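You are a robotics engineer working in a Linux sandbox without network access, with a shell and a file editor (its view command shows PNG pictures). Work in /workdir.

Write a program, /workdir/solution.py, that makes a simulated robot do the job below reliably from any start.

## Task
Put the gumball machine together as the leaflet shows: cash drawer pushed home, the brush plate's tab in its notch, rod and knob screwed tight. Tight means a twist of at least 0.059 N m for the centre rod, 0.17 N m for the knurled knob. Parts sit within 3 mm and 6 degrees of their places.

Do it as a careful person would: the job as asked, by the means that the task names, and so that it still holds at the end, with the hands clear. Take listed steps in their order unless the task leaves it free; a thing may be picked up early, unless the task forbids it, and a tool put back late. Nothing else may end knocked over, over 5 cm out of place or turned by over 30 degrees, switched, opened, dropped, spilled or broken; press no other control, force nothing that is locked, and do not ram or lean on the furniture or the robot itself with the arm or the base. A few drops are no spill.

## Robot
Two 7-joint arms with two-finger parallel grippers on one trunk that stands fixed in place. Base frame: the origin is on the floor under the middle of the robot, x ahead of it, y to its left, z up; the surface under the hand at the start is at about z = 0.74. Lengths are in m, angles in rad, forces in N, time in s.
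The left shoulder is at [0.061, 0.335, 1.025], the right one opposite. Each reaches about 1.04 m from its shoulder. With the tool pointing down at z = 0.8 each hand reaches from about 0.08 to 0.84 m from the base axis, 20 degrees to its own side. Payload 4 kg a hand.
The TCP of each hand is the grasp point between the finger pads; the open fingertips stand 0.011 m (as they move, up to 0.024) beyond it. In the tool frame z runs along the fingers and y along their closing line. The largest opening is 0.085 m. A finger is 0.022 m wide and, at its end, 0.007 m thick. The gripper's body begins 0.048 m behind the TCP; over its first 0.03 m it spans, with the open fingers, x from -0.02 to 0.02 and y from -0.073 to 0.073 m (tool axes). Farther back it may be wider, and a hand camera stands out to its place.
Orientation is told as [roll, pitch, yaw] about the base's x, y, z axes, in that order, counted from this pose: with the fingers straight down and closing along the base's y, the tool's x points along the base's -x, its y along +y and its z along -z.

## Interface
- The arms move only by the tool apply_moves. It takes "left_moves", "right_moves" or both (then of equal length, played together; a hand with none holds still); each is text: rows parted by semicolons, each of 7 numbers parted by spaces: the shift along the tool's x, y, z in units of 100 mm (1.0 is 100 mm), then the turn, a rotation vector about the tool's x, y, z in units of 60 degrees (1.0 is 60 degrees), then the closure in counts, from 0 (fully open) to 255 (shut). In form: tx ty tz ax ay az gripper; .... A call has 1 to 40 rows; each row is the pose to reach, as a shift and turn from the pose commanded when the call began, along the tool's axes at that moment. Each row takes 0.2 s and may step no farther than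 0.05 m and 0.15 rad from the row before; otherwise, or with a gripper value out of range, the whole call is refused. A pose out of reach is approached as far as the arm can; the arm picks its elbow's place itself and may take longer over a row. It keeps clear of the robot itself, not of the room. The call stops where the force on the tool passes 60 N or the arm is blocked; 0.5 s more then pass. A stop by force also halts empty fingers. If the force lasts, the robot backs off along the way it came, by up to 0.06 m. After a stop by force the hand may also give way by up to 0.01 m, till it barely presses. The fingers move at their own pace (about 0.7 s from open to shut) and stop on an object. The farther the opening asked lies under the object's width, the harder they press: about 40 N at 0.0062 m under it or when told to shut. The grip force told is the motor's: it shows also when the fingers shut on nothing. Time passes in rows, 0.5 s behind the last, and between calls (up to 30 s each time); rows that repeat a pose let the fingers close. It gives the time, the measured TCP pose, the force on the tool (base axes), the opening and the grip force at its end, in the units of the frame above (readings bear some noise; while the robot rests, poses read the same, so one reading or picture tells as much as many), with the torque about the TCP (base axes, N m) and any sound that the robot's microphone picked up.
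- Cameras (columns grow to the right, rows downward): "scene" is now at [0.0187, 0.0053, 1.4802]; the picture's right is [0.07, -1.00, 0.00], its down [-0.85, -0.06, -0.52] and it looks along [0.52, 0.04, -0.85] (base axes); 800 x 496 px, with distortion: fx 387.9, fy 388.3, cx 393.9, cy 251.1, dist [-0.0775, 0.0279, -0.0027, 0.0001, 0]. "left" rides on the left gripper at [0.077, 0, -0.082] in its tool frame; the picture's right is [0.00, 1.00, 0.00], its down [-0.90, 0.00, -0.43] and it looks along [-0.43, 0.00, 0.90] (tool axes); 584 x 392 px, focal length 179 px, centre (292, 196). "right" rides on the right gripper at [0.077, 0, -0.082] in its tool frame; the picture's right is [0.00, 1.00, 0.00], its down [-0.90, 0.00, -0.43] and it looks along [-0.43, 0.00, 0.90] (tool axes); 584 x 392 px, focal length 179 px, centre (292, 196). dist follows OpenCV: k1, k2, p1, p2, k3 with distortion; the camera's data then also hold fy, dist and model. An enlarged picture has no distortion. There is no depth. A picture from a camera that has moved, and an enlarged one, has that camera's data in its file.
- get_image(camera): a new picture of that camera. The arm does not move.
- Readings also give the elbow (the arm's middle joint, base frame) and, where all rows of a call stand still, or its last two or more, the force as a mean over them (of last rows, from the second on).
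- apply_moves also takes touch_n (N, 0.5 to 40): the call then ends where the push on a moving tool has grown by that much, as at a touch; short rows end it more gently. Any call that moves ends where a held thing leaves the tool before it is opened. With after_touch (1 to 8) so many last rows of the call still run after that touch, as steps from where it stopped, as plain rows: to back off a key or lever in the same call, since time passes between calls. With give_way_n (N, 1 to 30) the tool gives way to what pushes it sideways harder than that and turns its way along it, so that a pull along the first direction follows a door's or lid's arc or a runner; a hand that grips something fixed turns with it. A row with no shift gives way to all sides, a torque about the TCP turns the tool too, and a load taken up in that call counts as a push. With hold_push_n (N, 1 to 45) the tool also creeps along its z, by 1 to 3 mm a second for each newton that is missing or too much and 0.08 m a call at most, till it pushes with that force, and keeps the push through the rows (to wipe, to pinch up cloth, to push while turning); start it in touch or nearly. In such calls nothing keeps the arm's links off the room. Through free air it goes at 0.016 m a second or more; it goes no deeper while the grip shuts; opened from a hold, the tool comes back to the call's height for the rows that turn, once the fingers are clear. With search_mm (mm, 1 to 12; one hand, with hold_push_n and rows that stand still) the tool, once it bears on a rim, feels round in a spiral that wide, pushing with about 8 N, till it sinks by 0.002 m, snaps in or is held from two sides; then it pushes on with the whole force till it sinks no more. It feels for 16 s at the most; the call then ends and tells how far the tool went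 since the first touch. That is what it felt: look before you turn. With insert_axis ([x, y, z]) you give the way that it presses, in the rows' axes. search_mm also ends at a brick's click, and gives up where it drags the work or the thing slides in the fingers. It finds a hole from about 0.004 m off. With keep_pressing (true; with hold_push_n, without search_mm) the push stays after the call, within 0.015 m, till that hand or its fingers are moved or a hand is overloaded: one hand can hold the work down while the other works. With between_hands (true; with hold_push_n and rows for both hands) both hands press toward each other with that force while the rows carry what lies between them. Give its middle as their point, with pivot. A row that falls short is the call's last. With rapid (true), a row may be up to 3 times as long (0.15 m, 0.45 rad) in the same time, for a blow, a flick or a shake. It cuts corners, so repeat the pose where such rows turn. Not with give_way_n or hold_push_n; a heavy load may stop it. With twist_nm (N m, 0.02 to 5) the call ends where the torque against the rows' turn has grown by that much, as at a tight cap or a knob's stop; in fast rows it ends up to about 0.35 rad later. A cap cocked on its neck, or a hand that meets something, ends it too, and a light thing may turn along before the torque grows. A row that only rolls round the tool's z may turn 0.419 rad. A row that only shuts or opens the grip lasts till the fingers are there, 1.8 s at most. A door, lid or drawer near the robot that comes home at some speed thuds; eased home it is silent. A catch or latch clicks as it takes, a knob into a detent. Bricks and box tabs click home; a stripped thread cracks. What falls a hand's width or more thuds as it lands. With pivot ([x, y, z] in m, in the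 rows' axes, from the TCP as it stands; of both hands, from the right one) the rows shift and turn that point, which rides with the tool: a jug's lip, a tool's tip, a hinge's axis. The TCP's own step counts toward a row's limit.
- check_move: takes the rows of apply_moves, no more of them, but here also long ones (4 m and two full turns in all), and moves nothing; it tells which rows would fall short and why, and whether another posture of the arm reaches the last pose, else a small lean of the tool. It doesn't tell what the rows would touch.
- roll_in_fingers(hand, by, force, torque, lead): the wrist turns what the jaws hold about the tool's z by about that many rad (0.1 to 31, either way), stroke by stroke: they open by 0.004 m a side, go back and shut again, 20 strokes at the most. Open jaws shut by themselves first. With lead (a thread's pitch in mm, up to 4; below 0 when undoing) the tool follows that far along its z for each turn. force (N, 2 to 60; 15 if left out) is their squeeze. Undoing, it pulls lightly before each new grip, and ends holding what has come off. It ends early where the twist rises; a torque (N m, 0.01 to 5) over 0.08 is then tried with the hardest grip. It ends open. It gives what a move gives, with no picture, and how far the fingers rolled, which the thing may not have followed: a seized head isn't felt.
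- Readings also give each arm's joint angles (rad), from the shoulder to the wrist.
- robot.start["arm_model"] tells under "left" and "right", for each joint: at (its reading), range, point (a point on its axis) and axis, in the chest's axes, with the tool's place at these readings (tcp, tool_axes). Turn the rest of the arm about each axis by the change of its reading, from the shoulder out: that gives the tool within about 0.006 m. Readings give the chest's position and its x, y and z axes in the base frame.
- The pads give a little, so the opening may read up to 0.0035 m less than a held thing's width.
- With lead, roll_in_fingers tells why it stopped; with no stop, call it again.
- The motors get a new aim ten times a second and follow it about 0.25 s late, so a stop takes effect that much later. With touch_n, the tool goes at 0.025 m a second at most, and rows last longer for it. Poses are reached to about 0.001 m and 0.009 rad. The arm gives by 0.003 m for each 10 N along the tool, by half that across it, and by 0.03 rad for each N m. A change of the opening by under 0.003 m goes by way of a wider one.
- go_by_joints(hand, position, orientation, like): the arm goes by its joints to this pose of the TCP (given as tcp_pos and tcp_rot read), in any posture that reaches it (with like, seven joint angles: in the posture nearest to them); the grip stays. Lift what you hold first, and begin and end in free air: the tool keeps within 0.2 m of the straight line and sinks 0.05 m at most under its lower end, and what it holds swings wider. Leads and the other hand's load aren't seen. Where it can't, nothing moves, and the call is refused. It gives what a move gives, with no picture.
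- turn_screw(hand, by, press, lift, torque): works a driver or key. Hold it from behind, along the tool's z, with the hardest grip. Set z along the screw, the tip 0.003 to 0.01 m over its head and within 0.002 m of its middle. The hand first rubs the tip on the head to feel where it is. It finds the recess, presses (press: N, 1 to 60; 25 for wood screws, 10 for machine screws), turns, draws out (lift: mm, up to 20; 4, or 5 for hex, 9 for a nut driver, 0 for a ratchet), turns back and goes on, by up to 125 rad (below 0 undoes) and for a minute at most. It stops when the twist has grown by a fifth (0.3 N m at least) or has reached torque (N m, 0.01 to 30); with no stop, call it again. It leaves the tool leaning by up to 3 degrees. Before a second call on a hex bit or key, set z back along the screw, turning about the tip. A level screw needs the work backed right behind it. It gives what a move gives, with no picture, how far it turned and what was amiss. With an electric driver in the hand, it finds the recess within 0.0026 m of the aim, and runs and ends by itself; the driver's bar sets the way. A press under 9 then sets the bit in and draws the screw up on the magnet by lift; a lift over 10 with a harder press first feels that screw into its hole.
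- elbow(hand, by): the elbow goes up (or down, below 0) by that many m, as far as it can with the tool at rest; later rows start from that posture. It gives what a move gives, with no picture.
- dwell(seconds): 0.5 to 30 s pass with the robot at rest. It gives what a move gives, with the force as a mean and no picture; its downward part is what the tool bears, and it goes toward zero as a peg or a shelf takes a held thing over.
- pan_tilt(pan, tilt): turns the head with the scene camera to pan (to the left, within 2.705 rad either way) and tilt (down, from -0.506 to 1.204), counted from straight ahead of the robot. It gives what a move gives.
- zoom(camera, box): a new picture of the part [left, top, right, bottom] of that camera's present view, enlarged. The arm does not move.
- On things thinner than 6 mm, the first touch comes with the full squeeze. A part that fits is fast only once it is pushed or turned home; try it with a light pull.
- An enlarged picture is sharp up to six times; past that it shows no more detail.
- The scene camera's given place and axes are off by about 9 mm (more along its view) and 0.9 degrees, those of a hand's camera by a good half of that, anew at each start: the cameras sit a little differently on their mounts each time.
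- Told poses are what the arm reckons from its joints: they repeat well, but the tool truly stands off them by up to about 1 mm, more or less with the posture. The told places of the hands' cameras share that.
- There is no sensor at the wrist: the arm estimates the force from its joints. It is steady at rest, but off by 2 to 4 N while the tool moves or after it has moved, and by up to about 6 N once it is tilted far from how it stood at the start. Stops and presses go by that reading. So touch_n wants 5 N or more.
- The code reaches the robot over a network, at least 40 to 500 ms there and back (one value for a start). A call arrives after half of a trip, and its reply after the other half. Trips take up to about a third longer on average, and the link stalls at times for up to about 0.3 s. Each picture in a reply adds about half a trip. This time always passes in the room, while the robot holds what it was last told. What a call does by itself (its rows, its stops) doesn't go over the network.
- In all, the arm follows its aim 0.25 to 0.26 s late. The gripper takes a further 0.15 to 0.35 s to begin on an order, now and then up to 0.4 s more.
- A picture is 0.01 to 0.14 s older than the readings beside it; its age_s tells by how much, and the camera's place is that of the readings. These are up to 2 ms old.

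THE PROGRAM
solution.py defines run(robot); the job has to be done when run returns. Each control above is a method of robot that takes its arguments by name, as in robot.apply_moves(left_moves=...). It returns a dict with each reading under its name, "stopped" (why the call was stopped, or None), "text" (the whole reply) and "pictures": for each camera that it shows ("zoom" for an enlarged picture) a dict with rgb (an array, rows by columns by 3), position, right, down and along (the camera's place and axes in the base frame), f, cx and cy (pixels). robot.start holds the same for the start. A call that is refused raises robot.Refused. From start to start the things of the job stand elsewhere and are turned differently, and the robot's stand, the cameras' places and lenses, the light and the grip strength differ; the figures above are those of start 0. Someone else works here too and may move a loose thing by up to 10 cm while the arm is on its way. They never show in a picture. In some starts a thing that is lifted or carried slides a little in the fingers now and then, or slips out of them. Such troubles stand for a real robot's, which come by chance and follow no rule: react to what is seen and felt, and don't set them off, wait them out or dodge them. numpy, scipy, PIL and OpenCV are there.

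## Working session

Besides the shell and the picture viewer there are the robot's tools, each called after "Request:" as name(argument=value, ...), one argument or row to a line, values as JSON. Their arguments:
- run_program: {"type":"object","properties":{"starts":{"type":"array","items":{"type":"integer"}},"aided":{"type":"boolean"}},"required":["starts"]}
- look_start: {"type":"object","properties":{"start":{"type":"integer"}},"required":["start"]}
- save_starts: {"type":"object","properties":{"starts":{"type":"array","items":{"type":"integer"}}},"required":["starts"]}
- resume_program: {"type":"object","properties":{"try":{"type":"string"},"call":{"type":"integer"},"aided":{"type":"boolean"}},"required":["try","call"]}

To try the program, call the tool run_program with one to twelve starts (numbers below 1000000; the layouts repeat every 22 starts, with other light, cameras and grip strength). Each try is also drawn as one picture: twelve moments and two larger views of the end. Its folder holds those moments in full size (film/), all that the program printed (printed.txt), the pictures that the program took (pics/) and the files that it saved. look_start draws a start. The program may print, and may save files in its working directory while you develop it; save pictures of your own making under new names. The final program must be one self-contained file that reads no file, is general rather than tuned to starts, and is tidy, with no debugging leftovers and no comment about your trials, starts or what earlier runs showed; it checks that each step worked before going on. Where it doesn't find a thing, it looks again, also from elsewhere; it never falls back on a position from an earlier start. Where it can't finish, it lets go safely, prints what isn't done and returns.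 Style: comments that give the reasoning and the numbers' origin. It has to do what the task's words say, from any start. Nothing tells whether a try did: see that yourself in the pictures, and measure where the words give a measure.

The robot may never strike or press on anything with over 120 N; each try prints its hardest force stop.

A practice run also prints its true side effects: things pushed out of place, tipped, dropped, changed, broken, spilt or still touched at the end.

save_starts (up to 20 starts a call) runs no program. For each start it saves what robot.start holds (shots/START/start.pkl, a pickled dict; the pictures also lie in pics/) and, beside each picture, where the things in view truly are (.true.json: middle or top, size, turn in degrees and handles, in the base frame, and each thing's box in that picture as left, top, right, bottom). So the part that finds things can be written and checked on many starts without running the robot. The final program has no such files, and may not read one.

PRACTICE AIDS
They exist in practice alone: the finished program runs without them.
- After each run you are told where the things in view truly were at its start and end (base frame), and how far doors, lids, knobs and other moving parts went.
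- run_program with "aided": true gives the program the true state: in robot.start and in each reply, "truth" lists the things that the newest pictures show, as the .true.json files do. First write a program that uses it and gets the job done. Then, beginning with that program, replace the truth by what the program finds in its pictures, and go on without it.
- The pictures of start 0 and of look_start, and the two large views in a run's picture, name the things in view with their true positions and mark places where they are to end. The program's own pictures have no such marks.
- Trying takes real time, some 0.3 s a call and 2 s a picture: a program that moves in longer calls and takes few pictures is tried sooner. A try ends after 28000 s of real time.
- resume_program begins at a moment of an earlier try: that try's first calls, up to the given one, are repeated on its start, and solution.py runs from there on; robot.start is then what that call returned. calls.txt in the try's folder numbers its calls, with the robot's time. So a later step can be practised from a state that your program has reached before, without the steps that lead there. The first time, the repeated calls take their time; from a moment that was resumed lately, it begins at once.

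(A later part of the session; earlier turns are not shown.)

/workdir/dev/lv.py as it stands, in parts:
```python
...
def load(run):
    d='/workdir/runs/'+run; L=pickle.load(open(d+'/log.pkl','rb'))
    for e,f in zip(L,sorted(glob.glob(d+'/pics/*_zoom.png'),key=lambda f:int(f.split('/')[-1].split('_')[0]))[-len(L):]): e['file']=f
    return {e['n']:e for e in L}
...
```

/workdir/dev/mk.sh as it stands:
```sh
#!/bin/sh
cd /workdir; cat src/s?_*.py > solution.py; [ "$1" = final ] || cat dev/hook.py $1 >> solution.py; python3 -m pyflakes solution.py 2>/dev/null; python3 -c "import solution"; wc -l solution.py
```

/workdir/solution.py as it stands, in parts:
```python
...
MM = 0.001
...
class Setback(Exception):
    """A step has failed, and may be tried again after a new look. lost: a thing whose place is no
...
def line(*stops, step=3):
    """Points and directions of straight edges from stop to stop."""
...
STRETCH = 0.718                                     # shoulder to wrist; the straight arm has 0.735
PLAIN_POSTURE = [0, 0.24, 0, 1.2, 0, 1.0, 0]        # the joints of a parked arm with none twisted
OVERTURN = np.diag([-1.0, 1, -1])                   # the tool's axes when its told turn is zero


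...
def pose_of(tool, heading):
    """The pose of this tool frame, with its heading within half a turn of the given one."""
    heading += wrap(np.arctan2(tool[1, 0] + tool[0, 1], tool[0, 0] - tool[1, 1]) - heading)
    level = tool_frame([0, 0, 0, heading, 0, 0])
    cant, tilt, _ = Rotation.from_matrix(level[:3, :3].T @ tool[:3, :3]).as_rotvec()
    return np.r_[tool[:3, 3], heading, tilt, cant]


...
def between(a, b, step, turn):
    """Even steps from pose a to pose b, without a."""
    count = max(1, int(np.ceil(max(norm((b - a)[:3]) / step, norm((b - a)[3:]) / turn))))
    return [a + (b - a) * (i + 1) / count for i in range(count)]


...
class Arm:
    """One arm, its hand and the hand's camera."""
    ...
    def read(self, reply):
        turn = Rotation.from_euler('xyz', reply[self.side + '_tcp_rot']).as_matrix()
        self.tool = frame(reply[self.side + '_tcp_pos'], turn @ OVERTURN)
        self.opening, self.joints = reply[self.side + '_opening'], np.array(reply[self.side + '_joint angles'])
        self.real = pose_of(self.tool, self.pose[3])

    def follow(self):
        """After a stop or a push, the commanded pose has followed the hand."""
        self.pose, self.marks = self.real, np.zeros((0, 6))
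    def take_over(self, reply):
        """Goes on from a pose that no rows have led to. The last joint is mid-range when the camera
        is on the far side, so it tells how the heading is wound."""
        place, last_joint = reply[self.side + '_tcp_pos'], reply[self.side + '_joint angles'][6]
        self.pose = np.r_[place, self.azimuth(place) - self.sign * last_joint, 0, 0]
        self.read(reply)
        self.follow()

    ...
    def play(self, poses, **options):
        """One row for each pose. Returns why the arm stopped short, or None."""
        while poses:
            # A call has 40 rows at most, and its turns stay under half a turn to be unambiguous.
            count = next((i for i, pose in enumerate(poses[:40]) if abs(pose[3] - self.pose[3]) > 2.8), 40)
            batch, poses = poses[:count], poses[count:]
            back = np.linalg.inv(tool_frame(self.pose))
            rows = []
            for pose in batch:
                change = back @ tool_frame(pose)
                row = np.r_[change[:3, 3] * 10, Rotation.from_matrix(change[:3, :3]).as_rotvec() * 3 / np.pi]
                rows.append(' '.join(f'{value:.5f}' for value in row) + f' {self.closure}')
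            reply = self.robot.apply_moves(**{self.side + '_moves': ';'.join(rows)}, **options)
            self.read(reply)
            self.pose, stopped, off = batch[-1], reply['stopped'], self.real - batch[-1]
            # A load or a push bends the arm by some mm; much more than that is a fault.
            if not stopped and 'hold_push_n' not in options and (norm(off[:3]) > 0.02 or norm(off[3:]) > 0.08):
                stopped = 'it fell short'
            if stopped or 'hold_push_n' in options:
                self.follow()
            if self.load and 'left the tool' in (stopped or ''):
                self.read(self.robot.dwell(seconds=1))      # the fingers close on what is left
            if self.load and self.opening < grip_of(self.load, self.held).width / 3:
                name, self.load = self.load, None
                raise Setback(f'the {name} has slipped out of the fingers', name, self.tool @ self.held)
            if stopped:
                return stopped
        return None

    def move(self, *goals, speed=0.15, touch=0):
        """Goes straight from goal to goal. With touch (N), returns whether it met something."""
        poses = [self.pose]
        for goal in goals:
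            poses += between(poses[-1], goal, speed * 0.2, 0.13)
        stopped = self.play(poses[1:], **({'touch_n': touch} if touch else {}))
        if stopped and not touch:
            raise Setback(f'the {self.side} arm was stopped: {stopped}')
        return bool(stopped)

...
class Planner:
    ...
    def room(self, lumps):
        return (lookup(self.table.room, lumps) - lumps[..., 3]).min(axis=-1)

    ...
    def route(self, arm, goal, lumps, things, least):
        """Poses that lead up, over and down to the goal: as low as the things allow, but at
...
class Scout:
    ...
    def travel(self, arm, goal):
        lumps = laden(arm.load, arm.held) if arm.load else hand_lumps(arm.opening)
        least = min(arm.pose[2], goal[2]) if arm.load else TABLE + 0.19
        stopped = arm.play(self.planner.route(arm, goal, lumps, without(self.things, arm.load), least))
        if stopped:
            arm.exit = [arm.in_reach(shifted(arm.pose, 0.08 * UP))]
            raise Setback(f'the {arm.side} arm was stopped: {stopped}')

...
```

View /workdir/runs/065_start303/pics/195_scene.png

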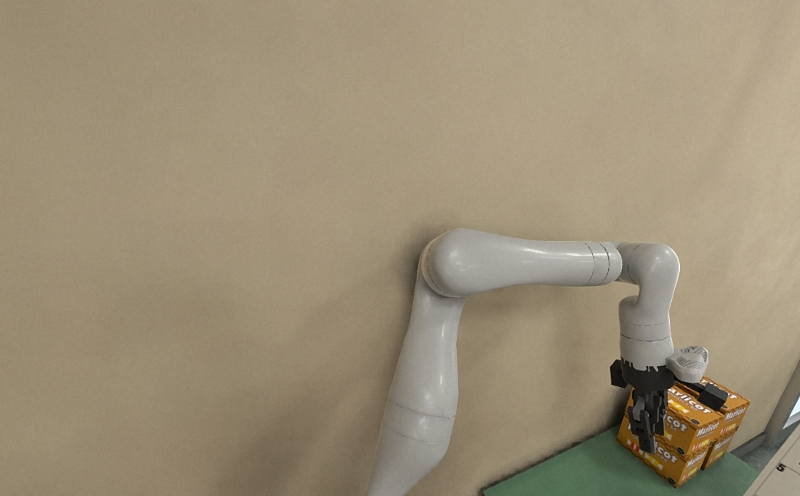

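```bash
cd /workdir; sed -n 1116,1233p solution.py; grep -n "def tool_frame" -A14 solution.py; grep -l -i "upper arm\|leant" runs/*/printed.txt
```

```text
def gaps(lumps, things):
    """For each pose's lumps, how far they keep from these things (name: frame) or over them."""
    least = np.full(lumps.shape[:-2], 1.0)
    for name, pose in things.items():
        columns = SHAPES[name].columns
        local = put(np.linalg.inv(pose), lumps[..., None, :3])
        beside = norm(np.maximum(abs(local[..., :2] - columns[:, :2]) - columns[:, 2:4], 0), axis=-1)
        beyond = np.maximum(local[..., 2] - columns[:, 5], -local[..., 2])
        gap = np.maximum(beside - columns[:, 4] - lumps[..., 3:4], beyond - lumps[..., 4:])
        least = np.minimum(least, gap.min(axis=(-2, -1)))
    return least


def without(things, *names):
    return {name: pose for name, pose in things.items() if name not in names}


def around(things, name, pose):
    """The things that a hand at this part has to keep clear of: not those that it sits on."""
    return {other: place for other, place in things.items()
            if other != name and (name == 'drawer' or apart(place, pose) > 0.03)}


def cheapest(plans):
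    return min(plans, key=lambda plan: plan.cost, default=None)


def ranked(plans):
    """The plans that are possible, the best first."""
    return sorted((plan for plan in plans if plan.cost < np.inf), key=lambda plan: plan.cost)


def distinct(plans, by_heading):
    """The first of these plans for each arm and tilt, and for each heading too if asked."""
    firsts = {}
    for plan in plans:
        firsts.setdefault((plan.arm.side, round(plan.grip[4], 2), round(plan.grip[3], 2) * by_heading), plan)
    return list(firsts.values())


def best_of(plans):
    return next(iter(ranked(plans)), None)


class Planner:
    """Chooses grips, places and ways. things always maps names to frames."""

    def __init__(self, arms, table):
        self.arms, self.table = arms, table

    def room(self, lumps):
        return (lookup(self.table.room, lumps) - lumps[..., 3]).min(axis=-1)

    def price(self, arm, poses, lumps, things):
        """What speaks against these poses: little room, tilt, a wound wrist. Infinite if they
        are out of reach or touch something."""
        if not all(arm.reaches(pose) for pose in poses):
            return np.inf
        swept = along(poses, lumps)
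        # The chart of tall things errs on the safe side: the leaflet leans away.
        gap = min(gaps(swept, things).min(), self.room(swept).min() + 0.005)
        # The fingers may come near the table, the rest of the hand may not.
        over = swept[..., 2] - swept[..., 4] - TABLE - 0.005 * (swept[..., 4] > 0.015)
        if gap < 0.004 or over[swept[..., 4] > 0].min() < 0:
            return np.inf
        return (40 * max(0.022 - gap, 0) + abs(poses[0][4]) + 2 * abs(poses[0][5])
                + 0.05 * (poses[0][3] - arm.azimuth(poses[0])) ** 2)

    def lookouts(self, point, things, arms=None):
        """Plans to look at this point from above all loose things, each from another side; the
        best first."""
        plans = []
        for arm, turn in product(arms or self.arms, (0, 0.7, -0.7)):
            poses = [look_pose(point, arm.azimuth(point) + turn, tilt, max(z - point[2], 0.1))
                     for tilt, z in product((0.25, 0.5, 0.7, 0.9), (0.94, 1.03))]
            unparking = 0.1 * arm.parked()
            plans.append(cheapest(Plan(self.price(arm, [pose], hand_lumps(0.085), things) + pose[2] + unparking,
                                       arm, pose, None) for pose in poses))
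        return ranked(plans)

    def sighting(self, arm, hovers, base, things):
        """A pose near one of the hovering ones, from which the camera sees the base past the held part."""
        lumps, others, options = laden(arm.load, arm.held), without(things, arm.load), []
        sides = (0, 0.04, -0.04, 0.08, -0.08, 0.14, -0.14)
        for hover, back, side, rise in product(hovers, (0.045, 0.025), sides, (0.005, 0.04, 0.08)):
            shift = rise * UP - back * unit(hover[3]) + side * unit(hover[3] + np.pi / 2)
            pose = shifted(hover, shift)
            if self.price(arm, [pose], lumps, others) < np.inf:
                hidden = 1 - arm.would_see(pose, MOUNTED[base], things[base])
                # Seen end on, the grey rod hardly shows before the grey parts under it.
                end_on = max(0.035 - apart(tool_frame(pose) @ arm.camera, things[base]), 0) * (base == 'rod')
                options.append(Plan(norm(shift) + hidden ** 3 + 3 * end_on, arm, pose, None))
        return cheapest(options).grip if options else hovers[0]

    def screwing(self, name, things):
        """A plan to turn a part that sits on its thread, with room for the wrist's strokes."""
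        part, plans = things[name], []
        for arm, turn in product(self.arms, steps(1.5, 0.5)):
            poses = [grip_pose(name, part, arm.azimuth(part[:3, 3]) + turn + stroke, 0)
                     for stroke in (0, -STROKE, STROKE)]
            cost = self.price(arm, poses, hand_lumps(GRIPS[name].opening), around(things, name, part))
            plans.append(Plan(cost, arm, poses[0], None))
        return best_of(plans)

    def grips(self, name, part, things, lean=np.inf):
        """The ways to pick this part up, the best first."""
        grip, plans = GRIPS[name], []
        lumps = np.r_[hand_lumps(grip.opening), hand_lumps(grip.width)]
        for arm in self.arms:
            for pose in grip_poses(name, part, arm.azimuth(part[:3, 3]), lean):
                poses = [pose, backed(pose, BACK / 2), backed(pose, BACK), shifted(pose, rise_of(grip, part) * UP)]
                cost = self.price(arm, poses, lumps, around(things, name, part))
                # With a finger between its springs, the plate has little play.
                cost += 0.7 * (name == 'plate' and abs(wrap(pose[3] - yaw_of(part), np.pi)) < 0.1)
                plans.append(Plan(cost, arm, pose, None))
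        return ranked(plans)

    def pinches(self, globe, things):
717:def tool_frame(pose):
718-    c, s = np.cos(pose[3]), np.sin(pose[3])
719-    return frame(pose[:3], np.array([[c, s, 0], [s, -c, 0], [0, 0, -1]]) @ spin([pose[5], pose[4], 0]))
720-
721-
722-def pose_of(tool, heading):
723-    """The pose of this tool frame, with its heading within half a turn of the given one."""
724-    heading += wrap(np.arctan2(tool[1, 0] + tool[0, 1], tool[0, 0] - tool[1, 1]) - heading)
725-    level = tool_frame([0, 0, 0, heading, 0, 0])
726-    cant, tilt, _ = Rotation.from_matrix(level[:3, :3].T @ tool[:3, :3]).as_rotvec()
727-    return np.r_[tool[:3, 3], heading, tilt, cant]
728-
729-
730-def shifted(pose, shift):
731-    return np.r_[pose[:3] + shift, pose[3:]]
runs/039_start51/printed.txt
runs/059_start203/printed.txt
runs/064_start303/printed.txt
runs/065_start303/printed.txt
```

```bash
cd /workdir; cp dev/final_064.py solution.py; cat >> solution.py <<'EOF'


def run(robot):
    arm = Arm.__new__(Arm)
    arm.robot, arm.side, arm.sign, arm.shoulder = robot, 'left', 1, np.array([0.061, 0.335, 1.025])
    arm.parking = np.array([0.67, 0.32, 1.24, 0, 0.7, 0])
    arm.load, arm.closure = None, 100
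    last = {}
    read = arm.read
    def spy(reply):
        read(reply); last.update(reply)
    arm.read = spy
    arm.take_over(robot.start)
    def show(tag):
        print(tag, last['clock'], np.round(arm.pose, 2), 'real', np.round(arm.real - arm.pose, 4), 'elbow', last['left_elbow'], 'j', np.round(arm.joints, 2), last['stopped'])
    def up(by=0.1):
        try:
            r = robot.elbow(hand='left', by=by)
            arm.read(r); show('UP'); print([l for l in r['text'].split('\n') if 'elbow' in l and '_elbow' not in l])
        except robot.Refused as e:
            print('refused', e)
    def walk(goal, n=6):
        poses = between(arm.pose, np.array(goal, float), 0.03, 0.13)
        for i in range(0, len(poses), n):
            arm.play(poses[i:i + n]); show('  ')
            if last['left_elbow'][1] > 0.44:
                up()
    show('start')
    up()
    walk(arm.parking)
    up()
    walk([0.52, 0.33, 1.0, 2.3, 0.27, 0])
    walk([0.52, 0.33, 0.93, -2.3, 0.0, 0], 9)
    walk(arm.parking, 9)
    up()
EOF
python3 - <<'EOF'
import glob, json, collections
c = collections.Counter()
for f in glob.glob('/workdir/shots/*/pics/*scene*.true.json'):
    d = json.load(open(f))
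    items = d if isinstance(d, list) else d.get('things', d)
    try:
        for t in items:
            if 'carton' in t.get('name', ''):
                c[(t['name'], tuple(round(v, 2) for v in t.get('middle', t.get('top'))[:2]))] += 1
    except Exception as e:
        print(f, e, str(d)[:300]); break
print(sorted(c.items()))
EOF
grep -n "    def route" -A48 dev/final_064.py; cat runs/039_start51/printed.txt | grep -i upper
```

```text
/workdir/shots/69/pics/000_scene.true.json 'NoneType' object is not subscriptable {'time_s': 0.0, 'things': [{'name': 'gumball machine body', 'centre': [0.71, 0.209, 0.797], 'size': [0.116, 0.128, 0.114], 'yaw': -98.0, 'tilt': 0, 'foot_top_z': [0.74, 0.854], 'box': [319, 161, 380, 229]}, {'name': 'cash drawer', 'centre': [0.544, -0.143, 0.752], 'size': [0.104, 0.056, 0.025], 'yaw
[]
1432:    def route(self, arm, goal, lumps, things, least):
1433-        """Poses that lead up, over and down to the goal: as low as the things allow, but at
1434-        least this high. Near tall things the hand turns on a detour toward the robot."""
1435-        def polar(pose):
1436-            azimuth = arm.azimuth(pose)
1437-            return np.r_[norm(pose[:2] - arm.shoulder[:2]), azimuth / 2, pose[2], pose[3] - azimuth, pose[4:]]
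1438-
1439-        def plain(pose):
1440-            return np.r_[arm.shoulder[:2] + pose[0] * unit(2 * pose[1])[:2], pose[2], pose[3] + 2 * pose[1], pose[4:]]
1441-
1442-        def raised(pose, height):
1443-            """Up there the wrist may not bend far enough, so an empty hand gives up some tilt."""
1444-            poses = [np.r_[pose[:2], max(pose[2], height), pose[3], share * pose[4:]] for share in (1, 0.5, 0)]
1445-            return next((pose for pose in poses if arm.load or arm.reaches(arm.in_reach(plain(pose)))), poses[0])
1446-
1447-        start, end = polar(arm.pose), polar(goal)
1448-        best = None
1449-        for height, detour in product(np.arange(least, 1.2, 0.025), (0, 0.5, 1)):
1450-            up, over = raised(start, height), raised(end, height)
1451-            place = (up[:3] + over[:3]) / 2
1452-            place[:2] += detour * (np.array([0.5, -0.2 * arm.sign]) - place[:2])
1453-            stops = [start, up, *([np.r_[place, up[3:]], np.r_[place, over[3:]]] if detour else []), over, end]
1454-            poses = [arm.pose] + [arm.in_reach(plain(pose)) for a, b in zip(stops, stops[1:]) if norm(b - a) > 1e-4
1455-                                  for pose in between(a, b, 0.022, 0.09)] + [goal]
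1456-            swept = along(poses, lumps)
1457-            way = np.r_[0, np.cumsum(norm(np.diff(poses, axis=0)[:, :2], axis=1))]
1458-            lacks = []
1459-            for gap in (gaps(swept, things), self.room(swept)):
1460-                # Near its ends, a way needs no more room than they have.
1461-                need = np.minimum(0.022, np.minimum(gap[0] + way / 3, gap[-1] + (way[-1] - way) / 3) - 0.003)
1462-                lacks.append(max((need - gap).max(), 0))
1463-            cost = 50 * lacks[0] + 10 * lacks[1] + height + 0.05 * detour
1464-            if not best or cost < best[0]:
1465-                best = (cost, lacks[0], poses[1:])
1466-            if best[0] <= height + 0.025:
1467-                break
1468-        if best[1] > 0.012:
1469-            raise Setback(f'the {arm.side} hand has no free way')
1470-        return best[2]
1471-
1472-
1473-
1474-# ---------------------------------------------------------------- keeping track
1475-
1476-SEARCH = ('body', 'block', 'lid', 'wheel', 'drawer', 'ring', 'plate', 'globe', 'knob')  # the plainest first
1477-# A part matches by 0.35 to 0.8 in the scene camera and by 0.5 to 0.9 in a hand's, less in the
1478-# shade of the fingers; other things seldom by more than 0.3.
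1479-FAINT, LIKELY, SURE = 0.2, 0.28, 0.4
1480-# The views for measuring a camera's mount: turn, tilt, height over the part, shift to the side.
[47 117s]   ! apply_moves stopped in row 28 (left hand): the arm was blocked (upper arm on something outside); the commanded pose is now the measured one []
Trying again: the left arm was stopped: stopped in row 28 (left hand): the arm was blocked (upper arm on something outside); the commanded pose is now the measured one.
```

Request:
resume_program(
  try="064_start303",
  call=157,
)

```text
start 303: the program ran to its end; ended at 402 s after 15 calls; force stops 0; side effects: none; picture: runs/066_start303/film.png
truly, at the start (base frame, m): gumball machine body middle [0.63, 0.041, 0.797], turned 44.0 degrees; cash drawer middle [0.726, -0.284, 0.752], turned -50.0 degrees; dispensing wheel middle [0.476, 0.05, 0.753], turned -141.0 degrees; brush plate middle [0.489, 0.337, 0.747], turned -32.0 degrees; machine globe middle [0.672, 0.287, 0.796], turned 105.0 degrees; top ring middle [0.608, -0.123, 0.746], turned -32.0 degrees; machine lid middle [0.555, -0.326, 0.753], turned -168.0 degrees; centre rod middle [0.706, -0.117, 0.819], turned -96.0 degrees; knurled knob middle [0.786, 0.0, 0.749], turned -94.0 degrees; peg block middle [0.706, -0.117, 0.753], turned -96.0 degrees; gumball refill carton middle [0.88, -0.315, 0.89], turned -91.0 degrees
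truly, at the end (base frame, m): gumball machine body middle [0.63, 0.041, 0.797], turned 44.0 degrees; cash drawer middle [0.644, 0.062, 0.764], turned 44.0 degrees; dispensing wheel middle [0.626, 0.045, 0.831], turned -150.0 degrees; brush plate middle [0.489, 0.337, 0.747], turned -32.0 degrees; machine globe middle [0.672, 0.287, 0.796], turned 105.0 degrees; top ring middle [0.608, -0.123, 0.746], turned -32.0 degrees; machine lid middle [0.555, -0.326, 0.753], turned -168.0 degrees; centre rod middle [0.706, -0.117, 0.819], turned -96.0 degrees; knurled knob middle [0.786, 0.0, 0.749], turned -94.0 degrees; gumball refill carton middle [0.88, -0.315, 0.89], turned -91.0 degrees; toffee carton middle [0.88, 0.425, 0.89], turned -93.0 degrees
2  0.32  1.16 -0.58  0.5   0.02] real [ 0.0001 -0.0001  0.0003  0.0012  0.0044 -0.0031] elbow [0.18, 0.3721, 1.426] j [-0.29  0.31 -0.18  1.25 -0.28  1.2   0.77] None
   379.3 [0.67 0.32 1.24 0.   0.7  0.  ] real [ 0.0002  0.0004 -0.0001  0.0005 -0.002  -0.0025] elbow [0.16, 0.3359, 1.4332] j [-0.    0.24 -0.03  1.19  0.02  1.01 -0.03] None
UP 380.2 [0.67 0.32 1.24 0.   0.7  0.  ] real [ 0.0002  0.0004 -0.0001  0.0025  0.     -0.0025] elbow [0.1589, 0.3359, 1.4339] j [-0.    0.24 -0.03  1.2   0.02  1.01 -0.03] None
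[]
   382.0 [0.62 0.32 1.16 0.77 0.56 0.  ] real [ 0.0002  0.0008  0.0001  0.0038  0.0003 -0.0036] elbow [0.1942, 0.274, 1.4202] j [ 0.44  0.35  0.27  1.22  0.38  1.27 -1.02] None
   383.9 [0.57 0.33 1.08 1.53 0.41 0.  ] real [ 0.0003 -0.0001 -0.0002  0.0023  0.0007 -0.    ] elbow [0.2541, 0.239, 1.387] j [ 0.46  0.53  0.4   1.15  0.21  1.53 -1.66] None
   385.8 [0.52 0.33 1.   2.3  0.27 0.  ] real [ 0.      0.     -0.0003  0.0056 -0.003   0.    ] elbow [0.2719, 0.2429, 1.3779] j [ 0.42  0.57  0.52  1.33 -0.07  1.48 -2.23] None
   388.2 [0.52 0.33 0.98 1.15 0.2  0.  ] real [-0.0001 -0.0007  0.0001 -0.0032 -0.0015  0.002 ] elbow [0.2092, 0.2871, 1.4159] j [ 0.32  0.37  0.27  1.64  0.1   1.08 -1.26] None
   390.6 [0.52 0.33 0.97 0.   0.14 0.  ] real [-0.0003 -0.0004 -0.0007 -0.0039 -0.001  -0.004 ] elbow [0.2019, 0.3391, 1.421] j [-0.02  0.35 -0.03  1.72  0.01  0.94  0.  ] None
   393.0 [ 0.52  0.33  0.95 -1.15  0.07  0.  ] real [-0.0001  0.0003 -0.0003 -0.0036  0.0025 -0.    ] elbow [0.2349, 0.381, 1.404] j [-0.25  0.45 -0.3   1.63  0.08  1.04  1.1 ] None
   395.4 [ 0.52  0.33  0.93 -2.3   0.    0.  ] real [-0.0003  0.0001  0.0004 -0.0026 -0.003   0.002 ] elbow [0.2539, 0.411, 1.3891] j [-0.37  0.53 -0.56  1.63  0.31  1.07  2.02] None
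   397.8 [ 0.59  0.33  1.08 -1.21  0.33  0.  ] real [ 0.0002  0.0002  0.0001  0.0029 -0.0036 -0.    ] elbow [0.2419, 0.4149, 1.3939] j [-0.41  0.5  -0.41  1.18 -0.12  1.39  1.28] None
   400.3 [ 0.66  0.32  1.22 -0.12  0.66  0.  ] real [-0.     -0.0001  0.0006 -0.0022 -0.0022 -0.0017] elbow [0.1609, 0.3519, 1.4331] j [-0.16  0.25 -0.18  1.21 -0.04  1.03  0.14] None
   401.2 [0.67 0.32 1.24 0.   0.7  0.  ] real [-0.0004  0.     -0.0004 -0.0032  0.002   0.0008] elbow [0.159, 0.343, 1.4338] j [-0.07  0.24 -0.13  1.2   0.07  1.   -0.06] None
UP 402.1 [0.67 0.32 1.24 0.   0.7  0.  ] real [-0.0001  0.0005 -0.0001 -0.0009  0.      0.0017] elbow [0.1598, 0.3429, 1.4328] j [-0.07  0.24 -0.13  1.19  0.07  1.01 -0.06] None
[]
```

```bash
cd /workdir; cp solution.py dev/exp_elbow.py; cp dev/final_064.py solution.py; cat runs/066*/printed.txt | tail -45
```

```text
start 373.8 [ 0.56  0.33  1.07 -1.29  0.27  0.04] real [0. 0. 0. 0. 0. 0.] elbow [0.2219, 0.475, 1.385] j [-0.7   0.56 -0.95  1.3   0.22  1.34  1.11] stopped in row 17 (left hand): the arm was blocked (upper arm on something outside); the commanded pose is now the measured one
UP 375.9 [ 0.56  0.33  1.07 -1.29  0.27  0.04] real [-0.0001 -0.0001 -0.0002  0.      0.      0.    ] elbow [0.216, 0.3919, 1.41] j [-0.35  0.42 -0.29  1.32 -0.14  1.34  1.4 ] None
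[]
   377.7 [ 0.62  0.32  1.16 -0.58  0.5   0.02] real [ 0.0001 -0.0001  0.0003  0.0012  0.0044 -0.0031] elbow [0.18, 0.3721, 1.426] j [-0.29  0.31 -0.18  1.25 -0.28  1.2   0.77] None
   379.3 [0.67 0.32 1.24 0.   0.7  0.  ] real [ 0.0002  0.0004 -0.0001  0.0005 -0.002  -0.0025] elbow [0.16, 0.3359, 1.4332] j [-0.    0.24 -0.03  1.19  0.02  1.01 -0.03] None
UP 380.2 [0.67 0.32 1.24 0.   0.7  0.  ] real [ 0.0002  0.0004 -0.0001  0.0025  0.     -0.0025] elbow [0.1589, 0.3359, 1.4339] j [-0.    0.24 -0.03  1.2   0.02  1.01 -0.03] None
[]
   382.0 [0.62 0.32 1.16 0.77 0.56 0.  ] real [ 0.0002  0.0008  0.0001  0.0038  0.0003 -0.0036] elbow [0.1942, 0.274, 1.4202] j [ 0.44  0.35  0.27  1.22  0.38  1.27 -1.02] None
   383.9 [0.57 0.33 1.08 1.53 0.41 0.  ] real [ 0.0003 -0.0001 -0.0002  0.0023  0.0007 -0.    ] elbow [0.2541, 0.239, 1.387] j [ 0.46  0.53  0.4   1.15  0.21  1.53 -1.66] None
   385.8 [0.52 0.33 1.   2.3  0.27 0.  ] real [ 0.      0.     -0.0003  0.0056 -0.003   0.    ] elbow [0.2719, 0.2429, 1.3779] j [ 0.42  0.57  0.52  1.33 -0.07  1.48 -2.23] None
   388.2 [0.52 0.33 0.98 1.15 0.2  0.  ] real [-0.0001 -0.0007  0.0001 -0.0032 -0.0015  0.002 ] elbow [0.2092, 0.2871, 1.4159] j [ 0.32  0.37  0.27  1.64  0.1   1.08 -1.26] None
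   390.6 [0.52 0.33 0.97 0.   0.14 0.  ] real [-0.0003 -0.0004 -0.0007 -0.0039 -0.001  -0.004 ] elbow [0.2019, 0.3391, 1.421] j [-0.02  0.35 -0.03  1.72  0.01  0.94  0.  ] None
   393.0 [ 0.52  0.33  0.95 -1.15  0.07  0.  ] real [-0.0001  0.0003 -0.0003 -0.0036  0.0025 -0.    ] elbow [0.2349, 0.381, 1.404] j [-0.25  0.45 -0.3   1.63  0.08  1.04  1.1 ] None
   395.4 [ 0.52  0.33  0.93 -2.3   0.    0.  ] real [-0.0003  0.0001  0.0004 -0.0026 -0.003   0.002 ] elbow [0.2539, 0.411, 1.3891] j [-0.37  0.53 -0.56  1.63  0.31  1.07  2.02] None
   397.8 [ 0.59  0.33  1.08 -1.21  0.33  0.  ] real [ 0.0002  0.0002  0.0001  0.0029 -0.0036 -0.    ] elbow [0.2419, 0.4149, 1.3939] j [-0.41  0.5  -0.41  1.18 -0.12  1.39  1.28] None
   400.3 [ 0.66  0.32  1.22 -0.12  0.66  0.  ] real [-0.     -0.0001  0.0006 -0.0022 -0.0022 -0.0017] elbow [0.1609, 0.3519, 1.4331] j [-0.16  0.25 -0.18  1.21 -0.04  1.03  0.14] None
   401.2 [0.67 0.32 1.24 0.   0.7  0.  ] real [-0.0004  0.     -0.0004 -0.0032  0.002   0.0008] elbow [0.159, 0.343, 1.4338] j [-0.07  0.24 -0.13  1.2   0.07  1.   -0.06] None
UP 402.1 [0.67 0.32 1.24 0.   0.7  0.  ] real [-0.0001  0.0005 -0.0001 -0.0009  0.      0.0017] elbow [0.1598, 0.3429, 1.4328] j [-0.07  0.24 -0.13  1.19  0.07  1.01 -0.06] None
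[]
```

```bash
cd /workdir; python3 - <<'EOF'
import re, glob
def sub(old, new):
    hits = [f for f in glob.glob('src/s?_*.py') if old in open(f).read()]
    assert len(hits) == 1, (old, hits)
    s = open(hits[0]).read(); assert s.count(old) == 1
    open(hits[0], 'w').write(s.replace(old, new))

sub("""        self.real = pose_of(self.tool, self.pose[3])

    def follow(self):""", """        self.real = pose_of(self.tool, self.pose[3])
        self.elbow_out = self.sign * (reply[self.side + '_elbow'][1] - self.shoulder[1])

    def follow(self):""")
sub("""    def move(self, *goals, speed=0.15, touch=0):
""", """    def sweep(self, poses):
        \"\"\"Plays a long way through free air. As the hand turns, the elbow swings sideways, by up to
        10 mm a row, and a wall may be there. So the way is cut into stretches, between which the
        elbow is raised back over the arm's line. Returns why the arm stopped short, or None.\"\"\"
        while True:
            if self.elbow_out > ELBOW_ROOM / 2:
                with suppress(self.robot.Refused):      # it is as high as it goes
                    self.read(self.robot.elbow(hand=self.side, by=0.1))
            if not poses:
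                return None
            count = max(int((ELBOW_ROOM - self.elbow_out) / (10 * MM)), 5)
            stopped, poses = self.play(poses[:count]), poses[count:]
            if stopped:
                return stopped

    def move(self, *goals, speed=0.15, touch=0):
""")
sub("""        stopped = arm.play(self.planner.route(""", """        stopped = arm.sweep(self.planner.route(""")
sub("""PLAIN_POSTURE = [""", """ELBOW_ROOM = 0.11                                   # beside the shoulder; at 0.14 it can meet the wall
PLAIN_POSTURE = [""")
EOF
sh dev/mk.sh final; grep -n "\.move(\|\.play(" solution.py | cut -c1-160; python3 - <<'EOF'
import glob, json, collections
c = collections.Counter()
for f in glob.glob('/workdir/shots/*/pics/*scene*.true.json'):
    for t in json.load(open(f))['things']:
        if 'toffee' in t['name'] or 'refill' in t['name']:
            c[(t['name'][:6], round(t['centre'][1], 2))] += 1
print(sorted(c.items()))
EOF
grep -n "def calibrate" -A32 solution.py
```

```text
2297 solution.py
921:            stopped, poses = self.play(poses[:count]), poses[count:]
930:        stopped = self.play(poses[1:], **({'touch_n': touch} if touch else {}))
938:        self.move(*way, speed=0.08)
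943:        self.play(poses, hold_push_n=force, insert_axis=down, **options)
947:        self.play([self.pose])
1550:                    arm.move(np.r_[0.52, 0.3 * arm.sign, 1.12, 0, 0, 0], arm.parking)
1878:        arm.move(backed(pose, BACK - 0.01), speed=0.05)
1880:        if arm.move(pose, speed=0.025, touch=TOUCH + 2):
1895:        if arm.move(shifted(arm.pose, rise * UP), speed=0.08, touch=2 * TOUCH * (name in self.fallen)):
1935:        if arm.pose[2] - end[2] < run_up + MM or not arm.move(shifted(end, run_up * UP), touch=TOUCH + 2):
1936:            arm.move(shifted(end, -beyond * UP), speed=0.012, touch=TOUCH)
1975:                arm.move(arm.in_reach(np.r_[arm.pose[:2], max(plan.grip[2] + height, arm.pose[2]), arm.pose[3:]]))
2012:            arm.move(goal, speed=0.03)
2015:        arm.move(shifted(arm.pose, -lift), speed=0.03)
2060:            arm.play([pose for a, b in zip(poses, poses[1:]) for pose in between(a, b, 1, 0.02)])
2133:            if arm.move(grip_pose(name, home, arm.pose[3], 0), speed=0.02, touch=2 * TOUCH):
2158:            if not arm.move(over, speed=0.025, touch=TOUCH + 2):
2159:                arm.move(lip, speed=0.02)
2161:                arm.move(inside, speed=0.02, touch=TOUCH + 2)
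2204:            if arm.move(start, speed=0.025, touch=TOUCH + 2):
2207:            arm.move(shifted(end, -beyond * out), speed=0.012, touch=TOUCH + 3)
[(('gumbal', -0.56), 4), (('gumbal', -0.32), 5), (('gumbal', -0.27), 1), (('toffee', 0.42), 3), (('toffee', 0.47), 3)]
1762:    def calibrate(self, arm):
1763-        """Measures the mount of a hand's camera: only the true one lets views from all round
1764-        agree on where a part stands."""
1765-        def poses_for(name):
1766-            top = put(self.things[name], SHAPES[name].height * UP)
1767-            azimuth = arm.azimuth(top)
1768-            poses = [shifted(look_pose(top, azimuth + turn, tilt, height), side * unit(azimuth + np.pi / 2))
1769-                     for turn, tilt, height, side in ROUND]
1770-            return [pose for pose in map(arm.in_reach, poses)
1771-                    if self.planner.price(arm, [pose], hand_lumps(0.085), self.things) < 0.25 + abs(pose[4])]
1772-
1773-        def merit(name):
1774-            return len(poses_for(name)) - 8 * abs(norm(self.things[name][:2, 3] - arm.shoulder[:2]) - 0.52)
1775-
1776-        name = max(('body', 'wheel', 'ring', 'drawer', 'lid', 'plate'), key=merit)
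1777-        shape, part, views, seen = SHAPES[name], self.things[name], [], []
1778-        for pose in poses_for(name):
1779-            self.go(arm, pose)
1780-            views.append(arm.view(surroundings(shape, part, 0.02)))
1781-            views[-1].focus(part, self.things)
1782-            seen.append(at_any_height(views[-1], shape, part, 0.021))
1783-            if views[-1].match(shape, seen[-1])[0] < SURE:
1784-                raise Setback(f'the {name} is no longer where it was', name)
1785-        mount, freedom = arm.mount, np.r_[SLIDE, TURN[:shape.period > 0]] * [MM, MM, MM, 0.02, 0.02, 0.02]
1786-
1787-        def misses(x):
1788-            for view in views:
1789-                view.remount(mount + x[:6] * MOUNT_UNITS)
1790-            return [view.misses(moved(part, x[6:] @ freedom), edges) for view, edges in zip(views, snapped)]
1791-
1792-        for tolerance in (5, 0.5, 0.25):
1793-            snapped = [view.snap(shape, pose, 0.8 * MM) for view, pose in zip(views, seen)]
1794-            x = solve(lambda x: np.concatenate(misses(x)), 6 + len(freedom), tolerance)
--
1807:    def calibrate_scene(self):
1808-        """Measures the mount of the scene camera on the things that the hands have measured."""
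1809-        view, pairs = self.scene_view(), []
1810-        for name in SEARCH:
1811-            view.hide({})
1812-            seen = settle_on(view, SHAPES[name], self.things[name], self.scene_error)
1813-            if view.match(SHAPES[name], seen)[0] > SURE:
1814-                pairs.append((self.things[name], view.snap(SHAPES[name], seen, 2 * MM)))
1815-        if len(pairs) < 4:
1816-            raise Setback('the head sees too few of the parts')
1817-
1818-        def misses(x):
1819-            view.remount(self.scene_mount + x * MOUNT_UNITS)
1820-            # The weight keeps the pull toward the told mount in proportion to the hands' errors.
1821-            return 0.1 * np.concatenate([view.misses(pose, edges) for pose, edges in pairs])
1822-
1823-        for tolerance in (2, 0.3, 0.1):
1824-            self.scene_mount = self.scene_mount + solve(misses, 6, tolerance) * MOUNT_UNITS
1825-        self.scene_error = 0.0
1826-
1827-
1828-# ---------------------------------------------------------------- the job
1829-
1830-BASE = dict(ring='rod', lid='rod', knob='lid')      # what a part is lined up with, if not the body
1831-RUN_UP = dict(rod=0.012, globe=0.014, ring=0.018)   # these come down far before they can touch
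1832-# Two parts can catch on a ledge: the plate with its tab beside the notch, where it has a degree of
1833-# play, and the ring with its hub on the rod's hexagon, where it has 1.2 mm. For each, the ledge's
1834-# height over the seat, and the x, y and turns that lead off it.
1835-LEDGES = dict(plate=(0.0047, [(0, 0, turn) for turn in (0, 0.05, -0.05, 0.05, -0.05, 0)]),
1836-              ring=(0.0035, [(0, 0, 0), *(0.0008 * unit(np.arange(12) * np.pi / 3)), (0, 0, 0)]))
1837-# The twists to screw to: well over the 0.059 and 0.17 N m asked, since the arm only estimates them.
1838-TWIST = dict(rod=0.12, knob=0.25)
1839-TOUCH = 6           # N; the estimated force wanders by 2 to 4
```

```bash
cd /workdir; grep -h -i "short" runs/0[3-6]*/printed.txt | cut -c1-260 | sort | uniq -c | sort -rn | head -12; python3 - <<'EOF'
import glob
def sub(old, new):
    hits = [f for f in glob.glob('src/s?_*.py') if old in open(f).read()]
    assert len(hits) == 1, (old, hits)
    s = open(hits[0]).read(); assert s.count(old) == 1
    open(hits[0], 'w').write(s.replace(old, new))
sub("""                    arm.move(np.r_[0.52, 0.3 * arm.sign, 1.12, 0, 0, 0], arm.parking)
""", """                    via = np.r_[0.52, 0.3 * arm.sign, 1.12, 0, 0, 0]
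                    if arm.sweep(between(arm.pose, via, 0.03, 0.13) + between(via, arm.parking, 0.03, 0.13)):
                        raise Setback(f'the {arm.side} arm was stopped on its way aside')
""")
EOF
sh dev/mk.sh final; grep -n "^def run" -B62 -A12 solution.py | cut -c1-150
```

```text
     33 Trying again: the left arm was stopped: it fell short.
     29 Trying again: the right arm was stopped: it fell short.
      1 [93 236s]   lowered short 0.2 off [ 0.5 -0.2] F [-1.2 -0.1  5.3]
      1 [93 221s]   lowered short -0.0 off [0.6 0.3] F [-1.9  0.3  4.4]
      1 [91 246s]   lowered short -0.1 off [ 0.4 -0.7] F [-0.1  0.   4.3]
      1 [91 245s]   lowered short -0.2 off [ 0.7 -0.3] F [-0.2  0.7  4.7]
      1 [91 244s]   lowered short -0.3 off [-0.5 -0.1] F [-0.5  0.8  3.8]
      1 [91 239s]   lowered short -0.1 off [0.6 0.1] F [-1.1  1.5  3.6]
      1 [91 234s]   lowered short -0.2 off [0.4 0.2] F [0.4 1.7 3. ]
      1 [91 224s]   lowered short 0.1 off [-0.3  0.4] F [-1.5  1.   2.7]
      1 [89 206s]   lowered short 0.2 off [0.6 0.2] F [-0.7 -0.6  3.9]
      1 [87 204s]   lowered short 0.0 off [-0.1  0.2] F [-0.8  0.   2.4]
2299 solution.py
2230-            self.screw(arm, name)
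2231-        if name == 'drawer':
2232-            self.push_drawer_home()
2233-        else:
2234-            self.check(arm, name)
2235-        self.done.append(name)
2236-
2237-    # ------------------------------------------------------------ the whole
2238-
2239-    def step(self):
2240-        self.survey()
2241-        if self.scene_error:
2242-            for arm in self.arms:
2243-                if not arm.calibrated:
2244-                    self.calibrate(arm)
2245-            self.calibrate_scene()
2246-        # Till the wheel covers its post, a body that has been moved can be brought back.
2247-        elif self.site is None or len(self.mounted) < 2 and apart(self.site, self.things['body']) > 0.015:
2248-            self.prepare()
2249-        else:
2250-            self.mount(ORDER[len(self.done)])
2251-
2252-    def free_hands(self):
2253-        """Backs out, and sets down what is held."""
2254-        for arm in self.arms:
2255-            if arm.load in ('body', *self.mounted):
2256-                self.let_go(arm)
2257-            elif arm.load:
2258-                arm.leave()
2259-                self.put_back(arm)
2260-            elif arm.exit or arm.closure == 255:
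2261-                arm.set_fingers(min(arm.opening + 0.012, 0.085))
2262-                arm.leave()
2263-
2264-    def work(self):
2265-        setbacks = 0
2266-        for _ in range(40 + SETBACKS):
2267-            try:
2268-                self.free_hands()
2269-                if len(self.done) == len(ORDER):
2270-                    self.park()
2271-                    return
2272-                self.step()
2273-            except self.failures as setback:
2274-                print(f'Trying again: {setback}.')
2275-                if getattr(setback, 'lost', None):
2276-                    self.doubt(setback.lost, setback.dropped)
2277-                setbacks += 1
2278-                if setbacks > SETBACKS:
2279-                    break
2280-        raise GiveUp('too many steps have failed')
2281-
2282-    def retire(self):
2283-        """Sets down what is held and takes the hands away, as far as that is possible."""
2284-        for _ in range(3):
2285-            with suppress(*self.failures):
2286-                self.free_hands()
2287-                self.park()
2288-                return
2289-        print('The hands could not be cleared.')
2290-
2291-
2292:def run(robot):
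2293-    job = Job(robot)
2294-    try:
2295-        job.work()
2296-        print('The gumball machine is put together.')
2297-    except GiveUp as reason:
2298-        print(f'Giving up: {reason}. Not done: {", ".join(ORDER[len(job.done):])}.')
2299-        job.retire()
```

```bash
cd /workdir; python3 - <<'EOF'
import glob
def sub(old, new):
    hits = [f for f in glob.glob('src/s?_*.py') if old in open(f).read()]
    assert len(hits) == 1, (old, hits)
    s = open(hits[0]).read(); assert s.count(old) == 1
    open(hits[0], 'w').write(s.replace(old, new))
sub("""            stopped, poses = self.play(poses[:count]), poses[count:]
            if stopped:
                return stopped
""", """            stopped, poses = self.play(poses[:count]), poses[count:]
            if stopped:
                # Midway, a pose that is a little out of reach does no harm.
                onward = between(self.pose, poses[0], 0.03, 0.13) if poses and stopped == SHORT else []
                if not 0 < len(onward) < 4:
                    return stopped
                poses[:1] = onward
""")
sub("stopped = 'it fell short'", "stopped = SHORT")
sub("""PLAIN_POSTURE = [0, 0.24, 0, 1.2, 0, 1.0, 0]        # the joints of a parked arm with none twisted
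""", """PLAIN_POSTURE = [0, 0.24, 0, 1.2, 0, 1.0, 0]        # the joints of a parked arm with none twisted
SHORT = 'it fell short'
""")
sub("""        self.elbow_out = self.sign * (reply[self.side + '_elbow'][1] - self.shoulder[1])
""", """        self.elbow_out = self.sign * (reply[self.side + '_elbow'][1] - self.shoulder[1])
        if 'leant on' in reply.get('text', ''):
            print('An arm has touched something in the room.')
""")
EOF
sh dev/mk.sh final; awk 'length > 120' solution.py | wc -l; diff dev/final_064.py solution.py; cp solution.py dev/final_067.py; rm -rf dev/src_067; cp -r src dev/src_067
```

```text
2306 solution.py
0
712a713
> ELBOW_ROOM = 0.11                                   # beside the shoulder; at 0.14 it can meet the wall
713a715
> SHORT = 'it fell short'
807a810,812
>         self.elbow_out = self.sign * (reply[self.side + '_elbow'][1] - self.shoulder[1])
>         if 'leant on' in reply.get('text', ''):
>             print('An arm has touched something in the room.')
896c901
<                 stopped = 'it fell short'
---
>                 stopped = SHORT
907a913,931
>     def sweep(self, poses):
>         """Plays a long way through free air. As the hand turns, the elbow swings sideways, by up to
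>         10 mm a row, and a wall may be there. So the way is cut into stretches, between which the
>         elbow is raised back over the arm's line. Returns why the arm stopped short, or None."""
>         while True:
>             if self.elbow_out > ELBOW_ROOM / 2:
>                 with suppress(self.robot.Refused):      # it is as high as it goes
>                     self.read(self.robot.elbow(hand=self.side, by=0.1))
>             if not poses:
>                 return None
>             count = max(int((ELBOW_ROOM - self.elbow_out) / (10 * MM)), 5)
>             stopped, poses = self.play(poses[:count]), poses[count:]
>             if stopped:
>                 # Midway, a pose that is a little out of reach does no harm.
>                 onward = between(self.pose, poses[0], 0.03, 0.13) if poses and stopped == SHORT else []
>                 if not 0 < len(onward) < 4:
>                     return stopped
>                 poses[:1] = onward
> 
1522c1546
<         stopped = arm.play(self.planner.route(arm, goal, lumps, without(self.things, arm.load), least))
---
>         stopped = arm.sweep(self.planner.route(arm, goal, lumps, without(self.things, arm.load), least))
1533c1557,1559
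<                     arm.move(np.r_[0.52, 0.3 * arm.sign, 1.12, 0, 0, 0], arm.parking)
---
>                     via = np.r_[0.52, 0.3 * arm.sign, 1.12, 0, 0, 0]
>                     if arm.sweep(between(arm.pose, via, 0.03, 0.13) + between(via, arm.parking, 0.03, 0.13)):
>                         raise Setback(f'the {arm.side} arm was stopped on its way aside')
```

Request:
run_program(
  starts=[325,225],
)

```text
start 325: the program ran to its end; ended at 1280 s after 406 calls; force stops 0; side effects: none; picture: runs/067_start325/film.png
truly, at the start (base frame, m): gumball machine body middle [0.63, 0.041, 0.797], turned 44.0 degrees; cash drawer middle [0.726, -0.284, 0.752], turned -50.0 degrees; dispensing wheel middle [0.476, 0.05, 0.753], turned -141.0 degrees; brush plate middle [0.489, 0.337, 0.747], turned -32.0 degrees; machine globe middle [0.672, 0.287, 0.796], turned 105.0 degrees; top ring middle [0.608, -0.123, 0.746], turned -32.0 degrees; machine lid middle [0.555, -0.326, 0.753], turned -168.0 degrees; centre rod middle [0.706, -0.117, 0.819], turned -96.0 degrees; knurled knob middle [0.786, 0.0, 0.749], turned -94.0 degrees
truly, at the end (base frame, m): gumball machine body middle [0.632, 0.043, 0.797], turned 47.0 degrees; cash drawer middle [0.644, 0.064, 0.764], turned 47.0 degrees; dispensing wheel middle [0.628, 0.047, 0.831], turned -150.0 degrees; brush plate middle [0.63, 0.045, 0.836], turned 48.0 degrees; machine globe middle [0.627, 0.047, 0.89], turned 81.0 degrees; top ring middle [0.627, 0.047, 0.944], turned -19.0 degrees; machine lid middle [0.628, 0.047, 0.958], turned -135.0 degrees; centre rod middle [0.627, 0.047, 0.912], turned -56.0 degrees; knurled knob middle [0.627, 0.047, 0.98], turned 128.0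 degrees; gumball refill carton middle [0.88, -0.315, 0.89], turned -91.0 degrees; toffee carton middle [0.88, 0.425, 0.89], turned -93.0 degrees
Trying again: the body is no longer where it was.
The gumball machine is put together.

start 225: the program ran to its end; ended at 645 s after 302 calls; force stops 0; side effects: none; picture: runs/067_start225/film.png
truly, at the start (base frame, m): gumball machine body middle [0.57, 0.021, 0.797], turned -62.0 degrees; cash drawer middle [0.554, -0.286, 0.752], turned 130.0 degrees; dispensing wheel middle [0.727, 0.125, 0.753], turned 123.0 degrees; brush plate middle [0.548, 0.173, 0.747], turned 167.0 degrees; machine globe middle [0.685, 0.253, 0.796], turned -88.0 degrees; top ring middle [0.817, -0.007, 0.746], turned -91.0 degrees; machine lid middle [0.75, -0.261, 0.753], turned -95.0 degrees; centre rod middle [0.705, -0.081, 0.819], turned -85.0 degrees; knurled knob middle [0.556, -0.163, 0.749], turned 171.0 degrees; peg block middle [0.705, -0.081, 0.753], turned -85.0 degrees
truly, at the end (base frame, m): gumball machine body middle [0.533, 0.006, 0.797], turned -58.0 degrees; cash drawer middle [0.551, -0.011, 0.764], turned -58.0 degrees; dispensing wheel middle [0.538, 0.009, 0.831], turned 123.0 degrees; brush plate middle [0.597, 0.259, 0.747], turned 165.0 degrees; machine globe middle [0.685, 0.253, 0.796], turned -88.0 degrees; top ring middle [0.817, -0.007, 0.746], turned -91.0 degrees; machine lid middle [0.75, -0.261, 0.753], turned -95.0 degrees; centre rod middle [0.705, -0.081, 0.819], turned -85.0 degrees; knurled knob middle [0.556, -0.163, 0.749], turned 171.0 degrees; gumball refill carton middle [0.93, -0.315, 0.89], turned -91.0 degrees; toffee carton middle [0.93, 0.425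, 0.89], turned -93.0 degrees
Trying again: the plate is no longer where it was.
Trying again: no hand can take the plate to a free place.
Trying again: no hand can take the plate to a free place.
Trying again: no hand can take the plate to a free place.
Trying again: no hand can take the plate to a free place.
Trying again: no hand can take the plate to a free place.
Trying again: no hand can take the plate to a free place.
Trying again: no hand can take the plate to a free place.
Trying again: no hand can take the plate to a free place.
Trying again: no hand can take the plate to a free place.
Trying again: no hand can take the plate to a free place.
Trying again: no hand can take the plate to a free place.
Trying again: no hand can take the plate to a free place.
Trying again: no hand can take the plate to a free place.
Trying again: no hand can take the plate to a free place.
Giving up: too many steps have failed. Not done: plate, rod, globe, ring, lid, knob.
```

```bash
cd /workdir; grep -n "to a free place" -B42 -A14 solution.py | cut -c1-140; grep -n "def relocation\|def clearing\|def refuge\|def obstacle\|def in_the_way\|def blocker" solution.py
```

```text
1953-        arm.leave()
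1954-
1955-    def set_down(self, arm, goal, height=RAISE):
1956-        """Sets the held part down from this height. Returns whether the place was free."""
1957-        name = arm.load
1958-        for _ in range(3):      # a part that has swung in the fingers is turned back, and measured again
1959-            self.go(arm, arm.in_reach(shifted(arm.pose_for(goal, arm.held), height * UP)))
1960-            axis = arm.held[:3, 2]
1961-            if grip_of(name, arm.held) is GRIPS[name]:
1962-                with suppress(Setback):     # it is set down by touch all the same
1963-                    self.look_in_hand(arm)
1964-            if axis @ arm.held[:3, 2] > np.cos(0.2):
1965-                break
1966-        arm.exit = [arm.pose]
1967-        if self.lower(arm, goal, 0.018) > 0.008:
1968-            arm.leave()
1969-            return False
1970-        self.note(name, goal)
1971-        self.let_go(arm)
1972-        return True
1973-
1974-    def put_back(self, arm):
1975-        """Sets the held part down after a setback. If the machine may stand elsewhere now, the
1976-        part comes down from above its height."""
1977-        top = max(self.things[name][2, 3] + SHAPES[name].height for name in ('body', *self.mounted))
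1978-        height, taken = top - TABLE + 0.02 if 'body' in self.doubted else RAISE, []
1979-        for _ in range(3):
1980-            plan = self.planner.refuge(arm, self.things, taken)
1981-            if not plan:
1982-                break
1983-            if 'body' in self.doubted:
1984-                arm.move(arm.in_reach(np.r_[arm.pose[:2], max(plan.grip[2] + height, arm.pose[2]), arm.pose[3:]]))
1985-            if self.set_down(arm, plan.goal, height):
1986-                return
1987-            taken.append(plan.goal[:3, 3])
1988-        raise Setback(f'there is no free place for the {arm.load}')
1989-
1990-    def set_aside(self, name, lanes, site):
1991-        """Takes a part to a better place, and turns it toward upright if it has tipped over."""
1992-        tipped = lean_of(self.things[name]) > TIPPED
1993-        plan = self.planner.aside(name, self.things, lanes, site)
1994-        if not plan:
1995:            raise Setback(f'no hand can take the {name} to a free place', name)
1996-        self.pick(name, plan)
1997-        if not self.set_down(plan.arm, plan.goal):
1998-            raise Setback(f'something is in the way of the {name}')
1999-        if tipped:      # it may have swung in the fingers, and tipped again
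2000-            self.doubt(name, plan.goal)
2001-
2002-    def shift_body(self, site):
2003-        """Drags the body by its post. The pads can't be trusted with all its 18 N, and only keep it
2004-        from tipping if the way is within 35 degrees of their closing line."""
2005-        body = self.things['body']
2006-        shift = site[:3, 3] - body[:3, 3]
2007-        plans = []
2008-        for plan in self.planner.grips('body', body, self.things):
2009-            poses = [shifted(plan.grip, shift / 2), shifted(plan.grip, shift), backed(shifted(plan.grip, shift), BACK)]
1333:    def refuge(self, arm, things, taken):
```

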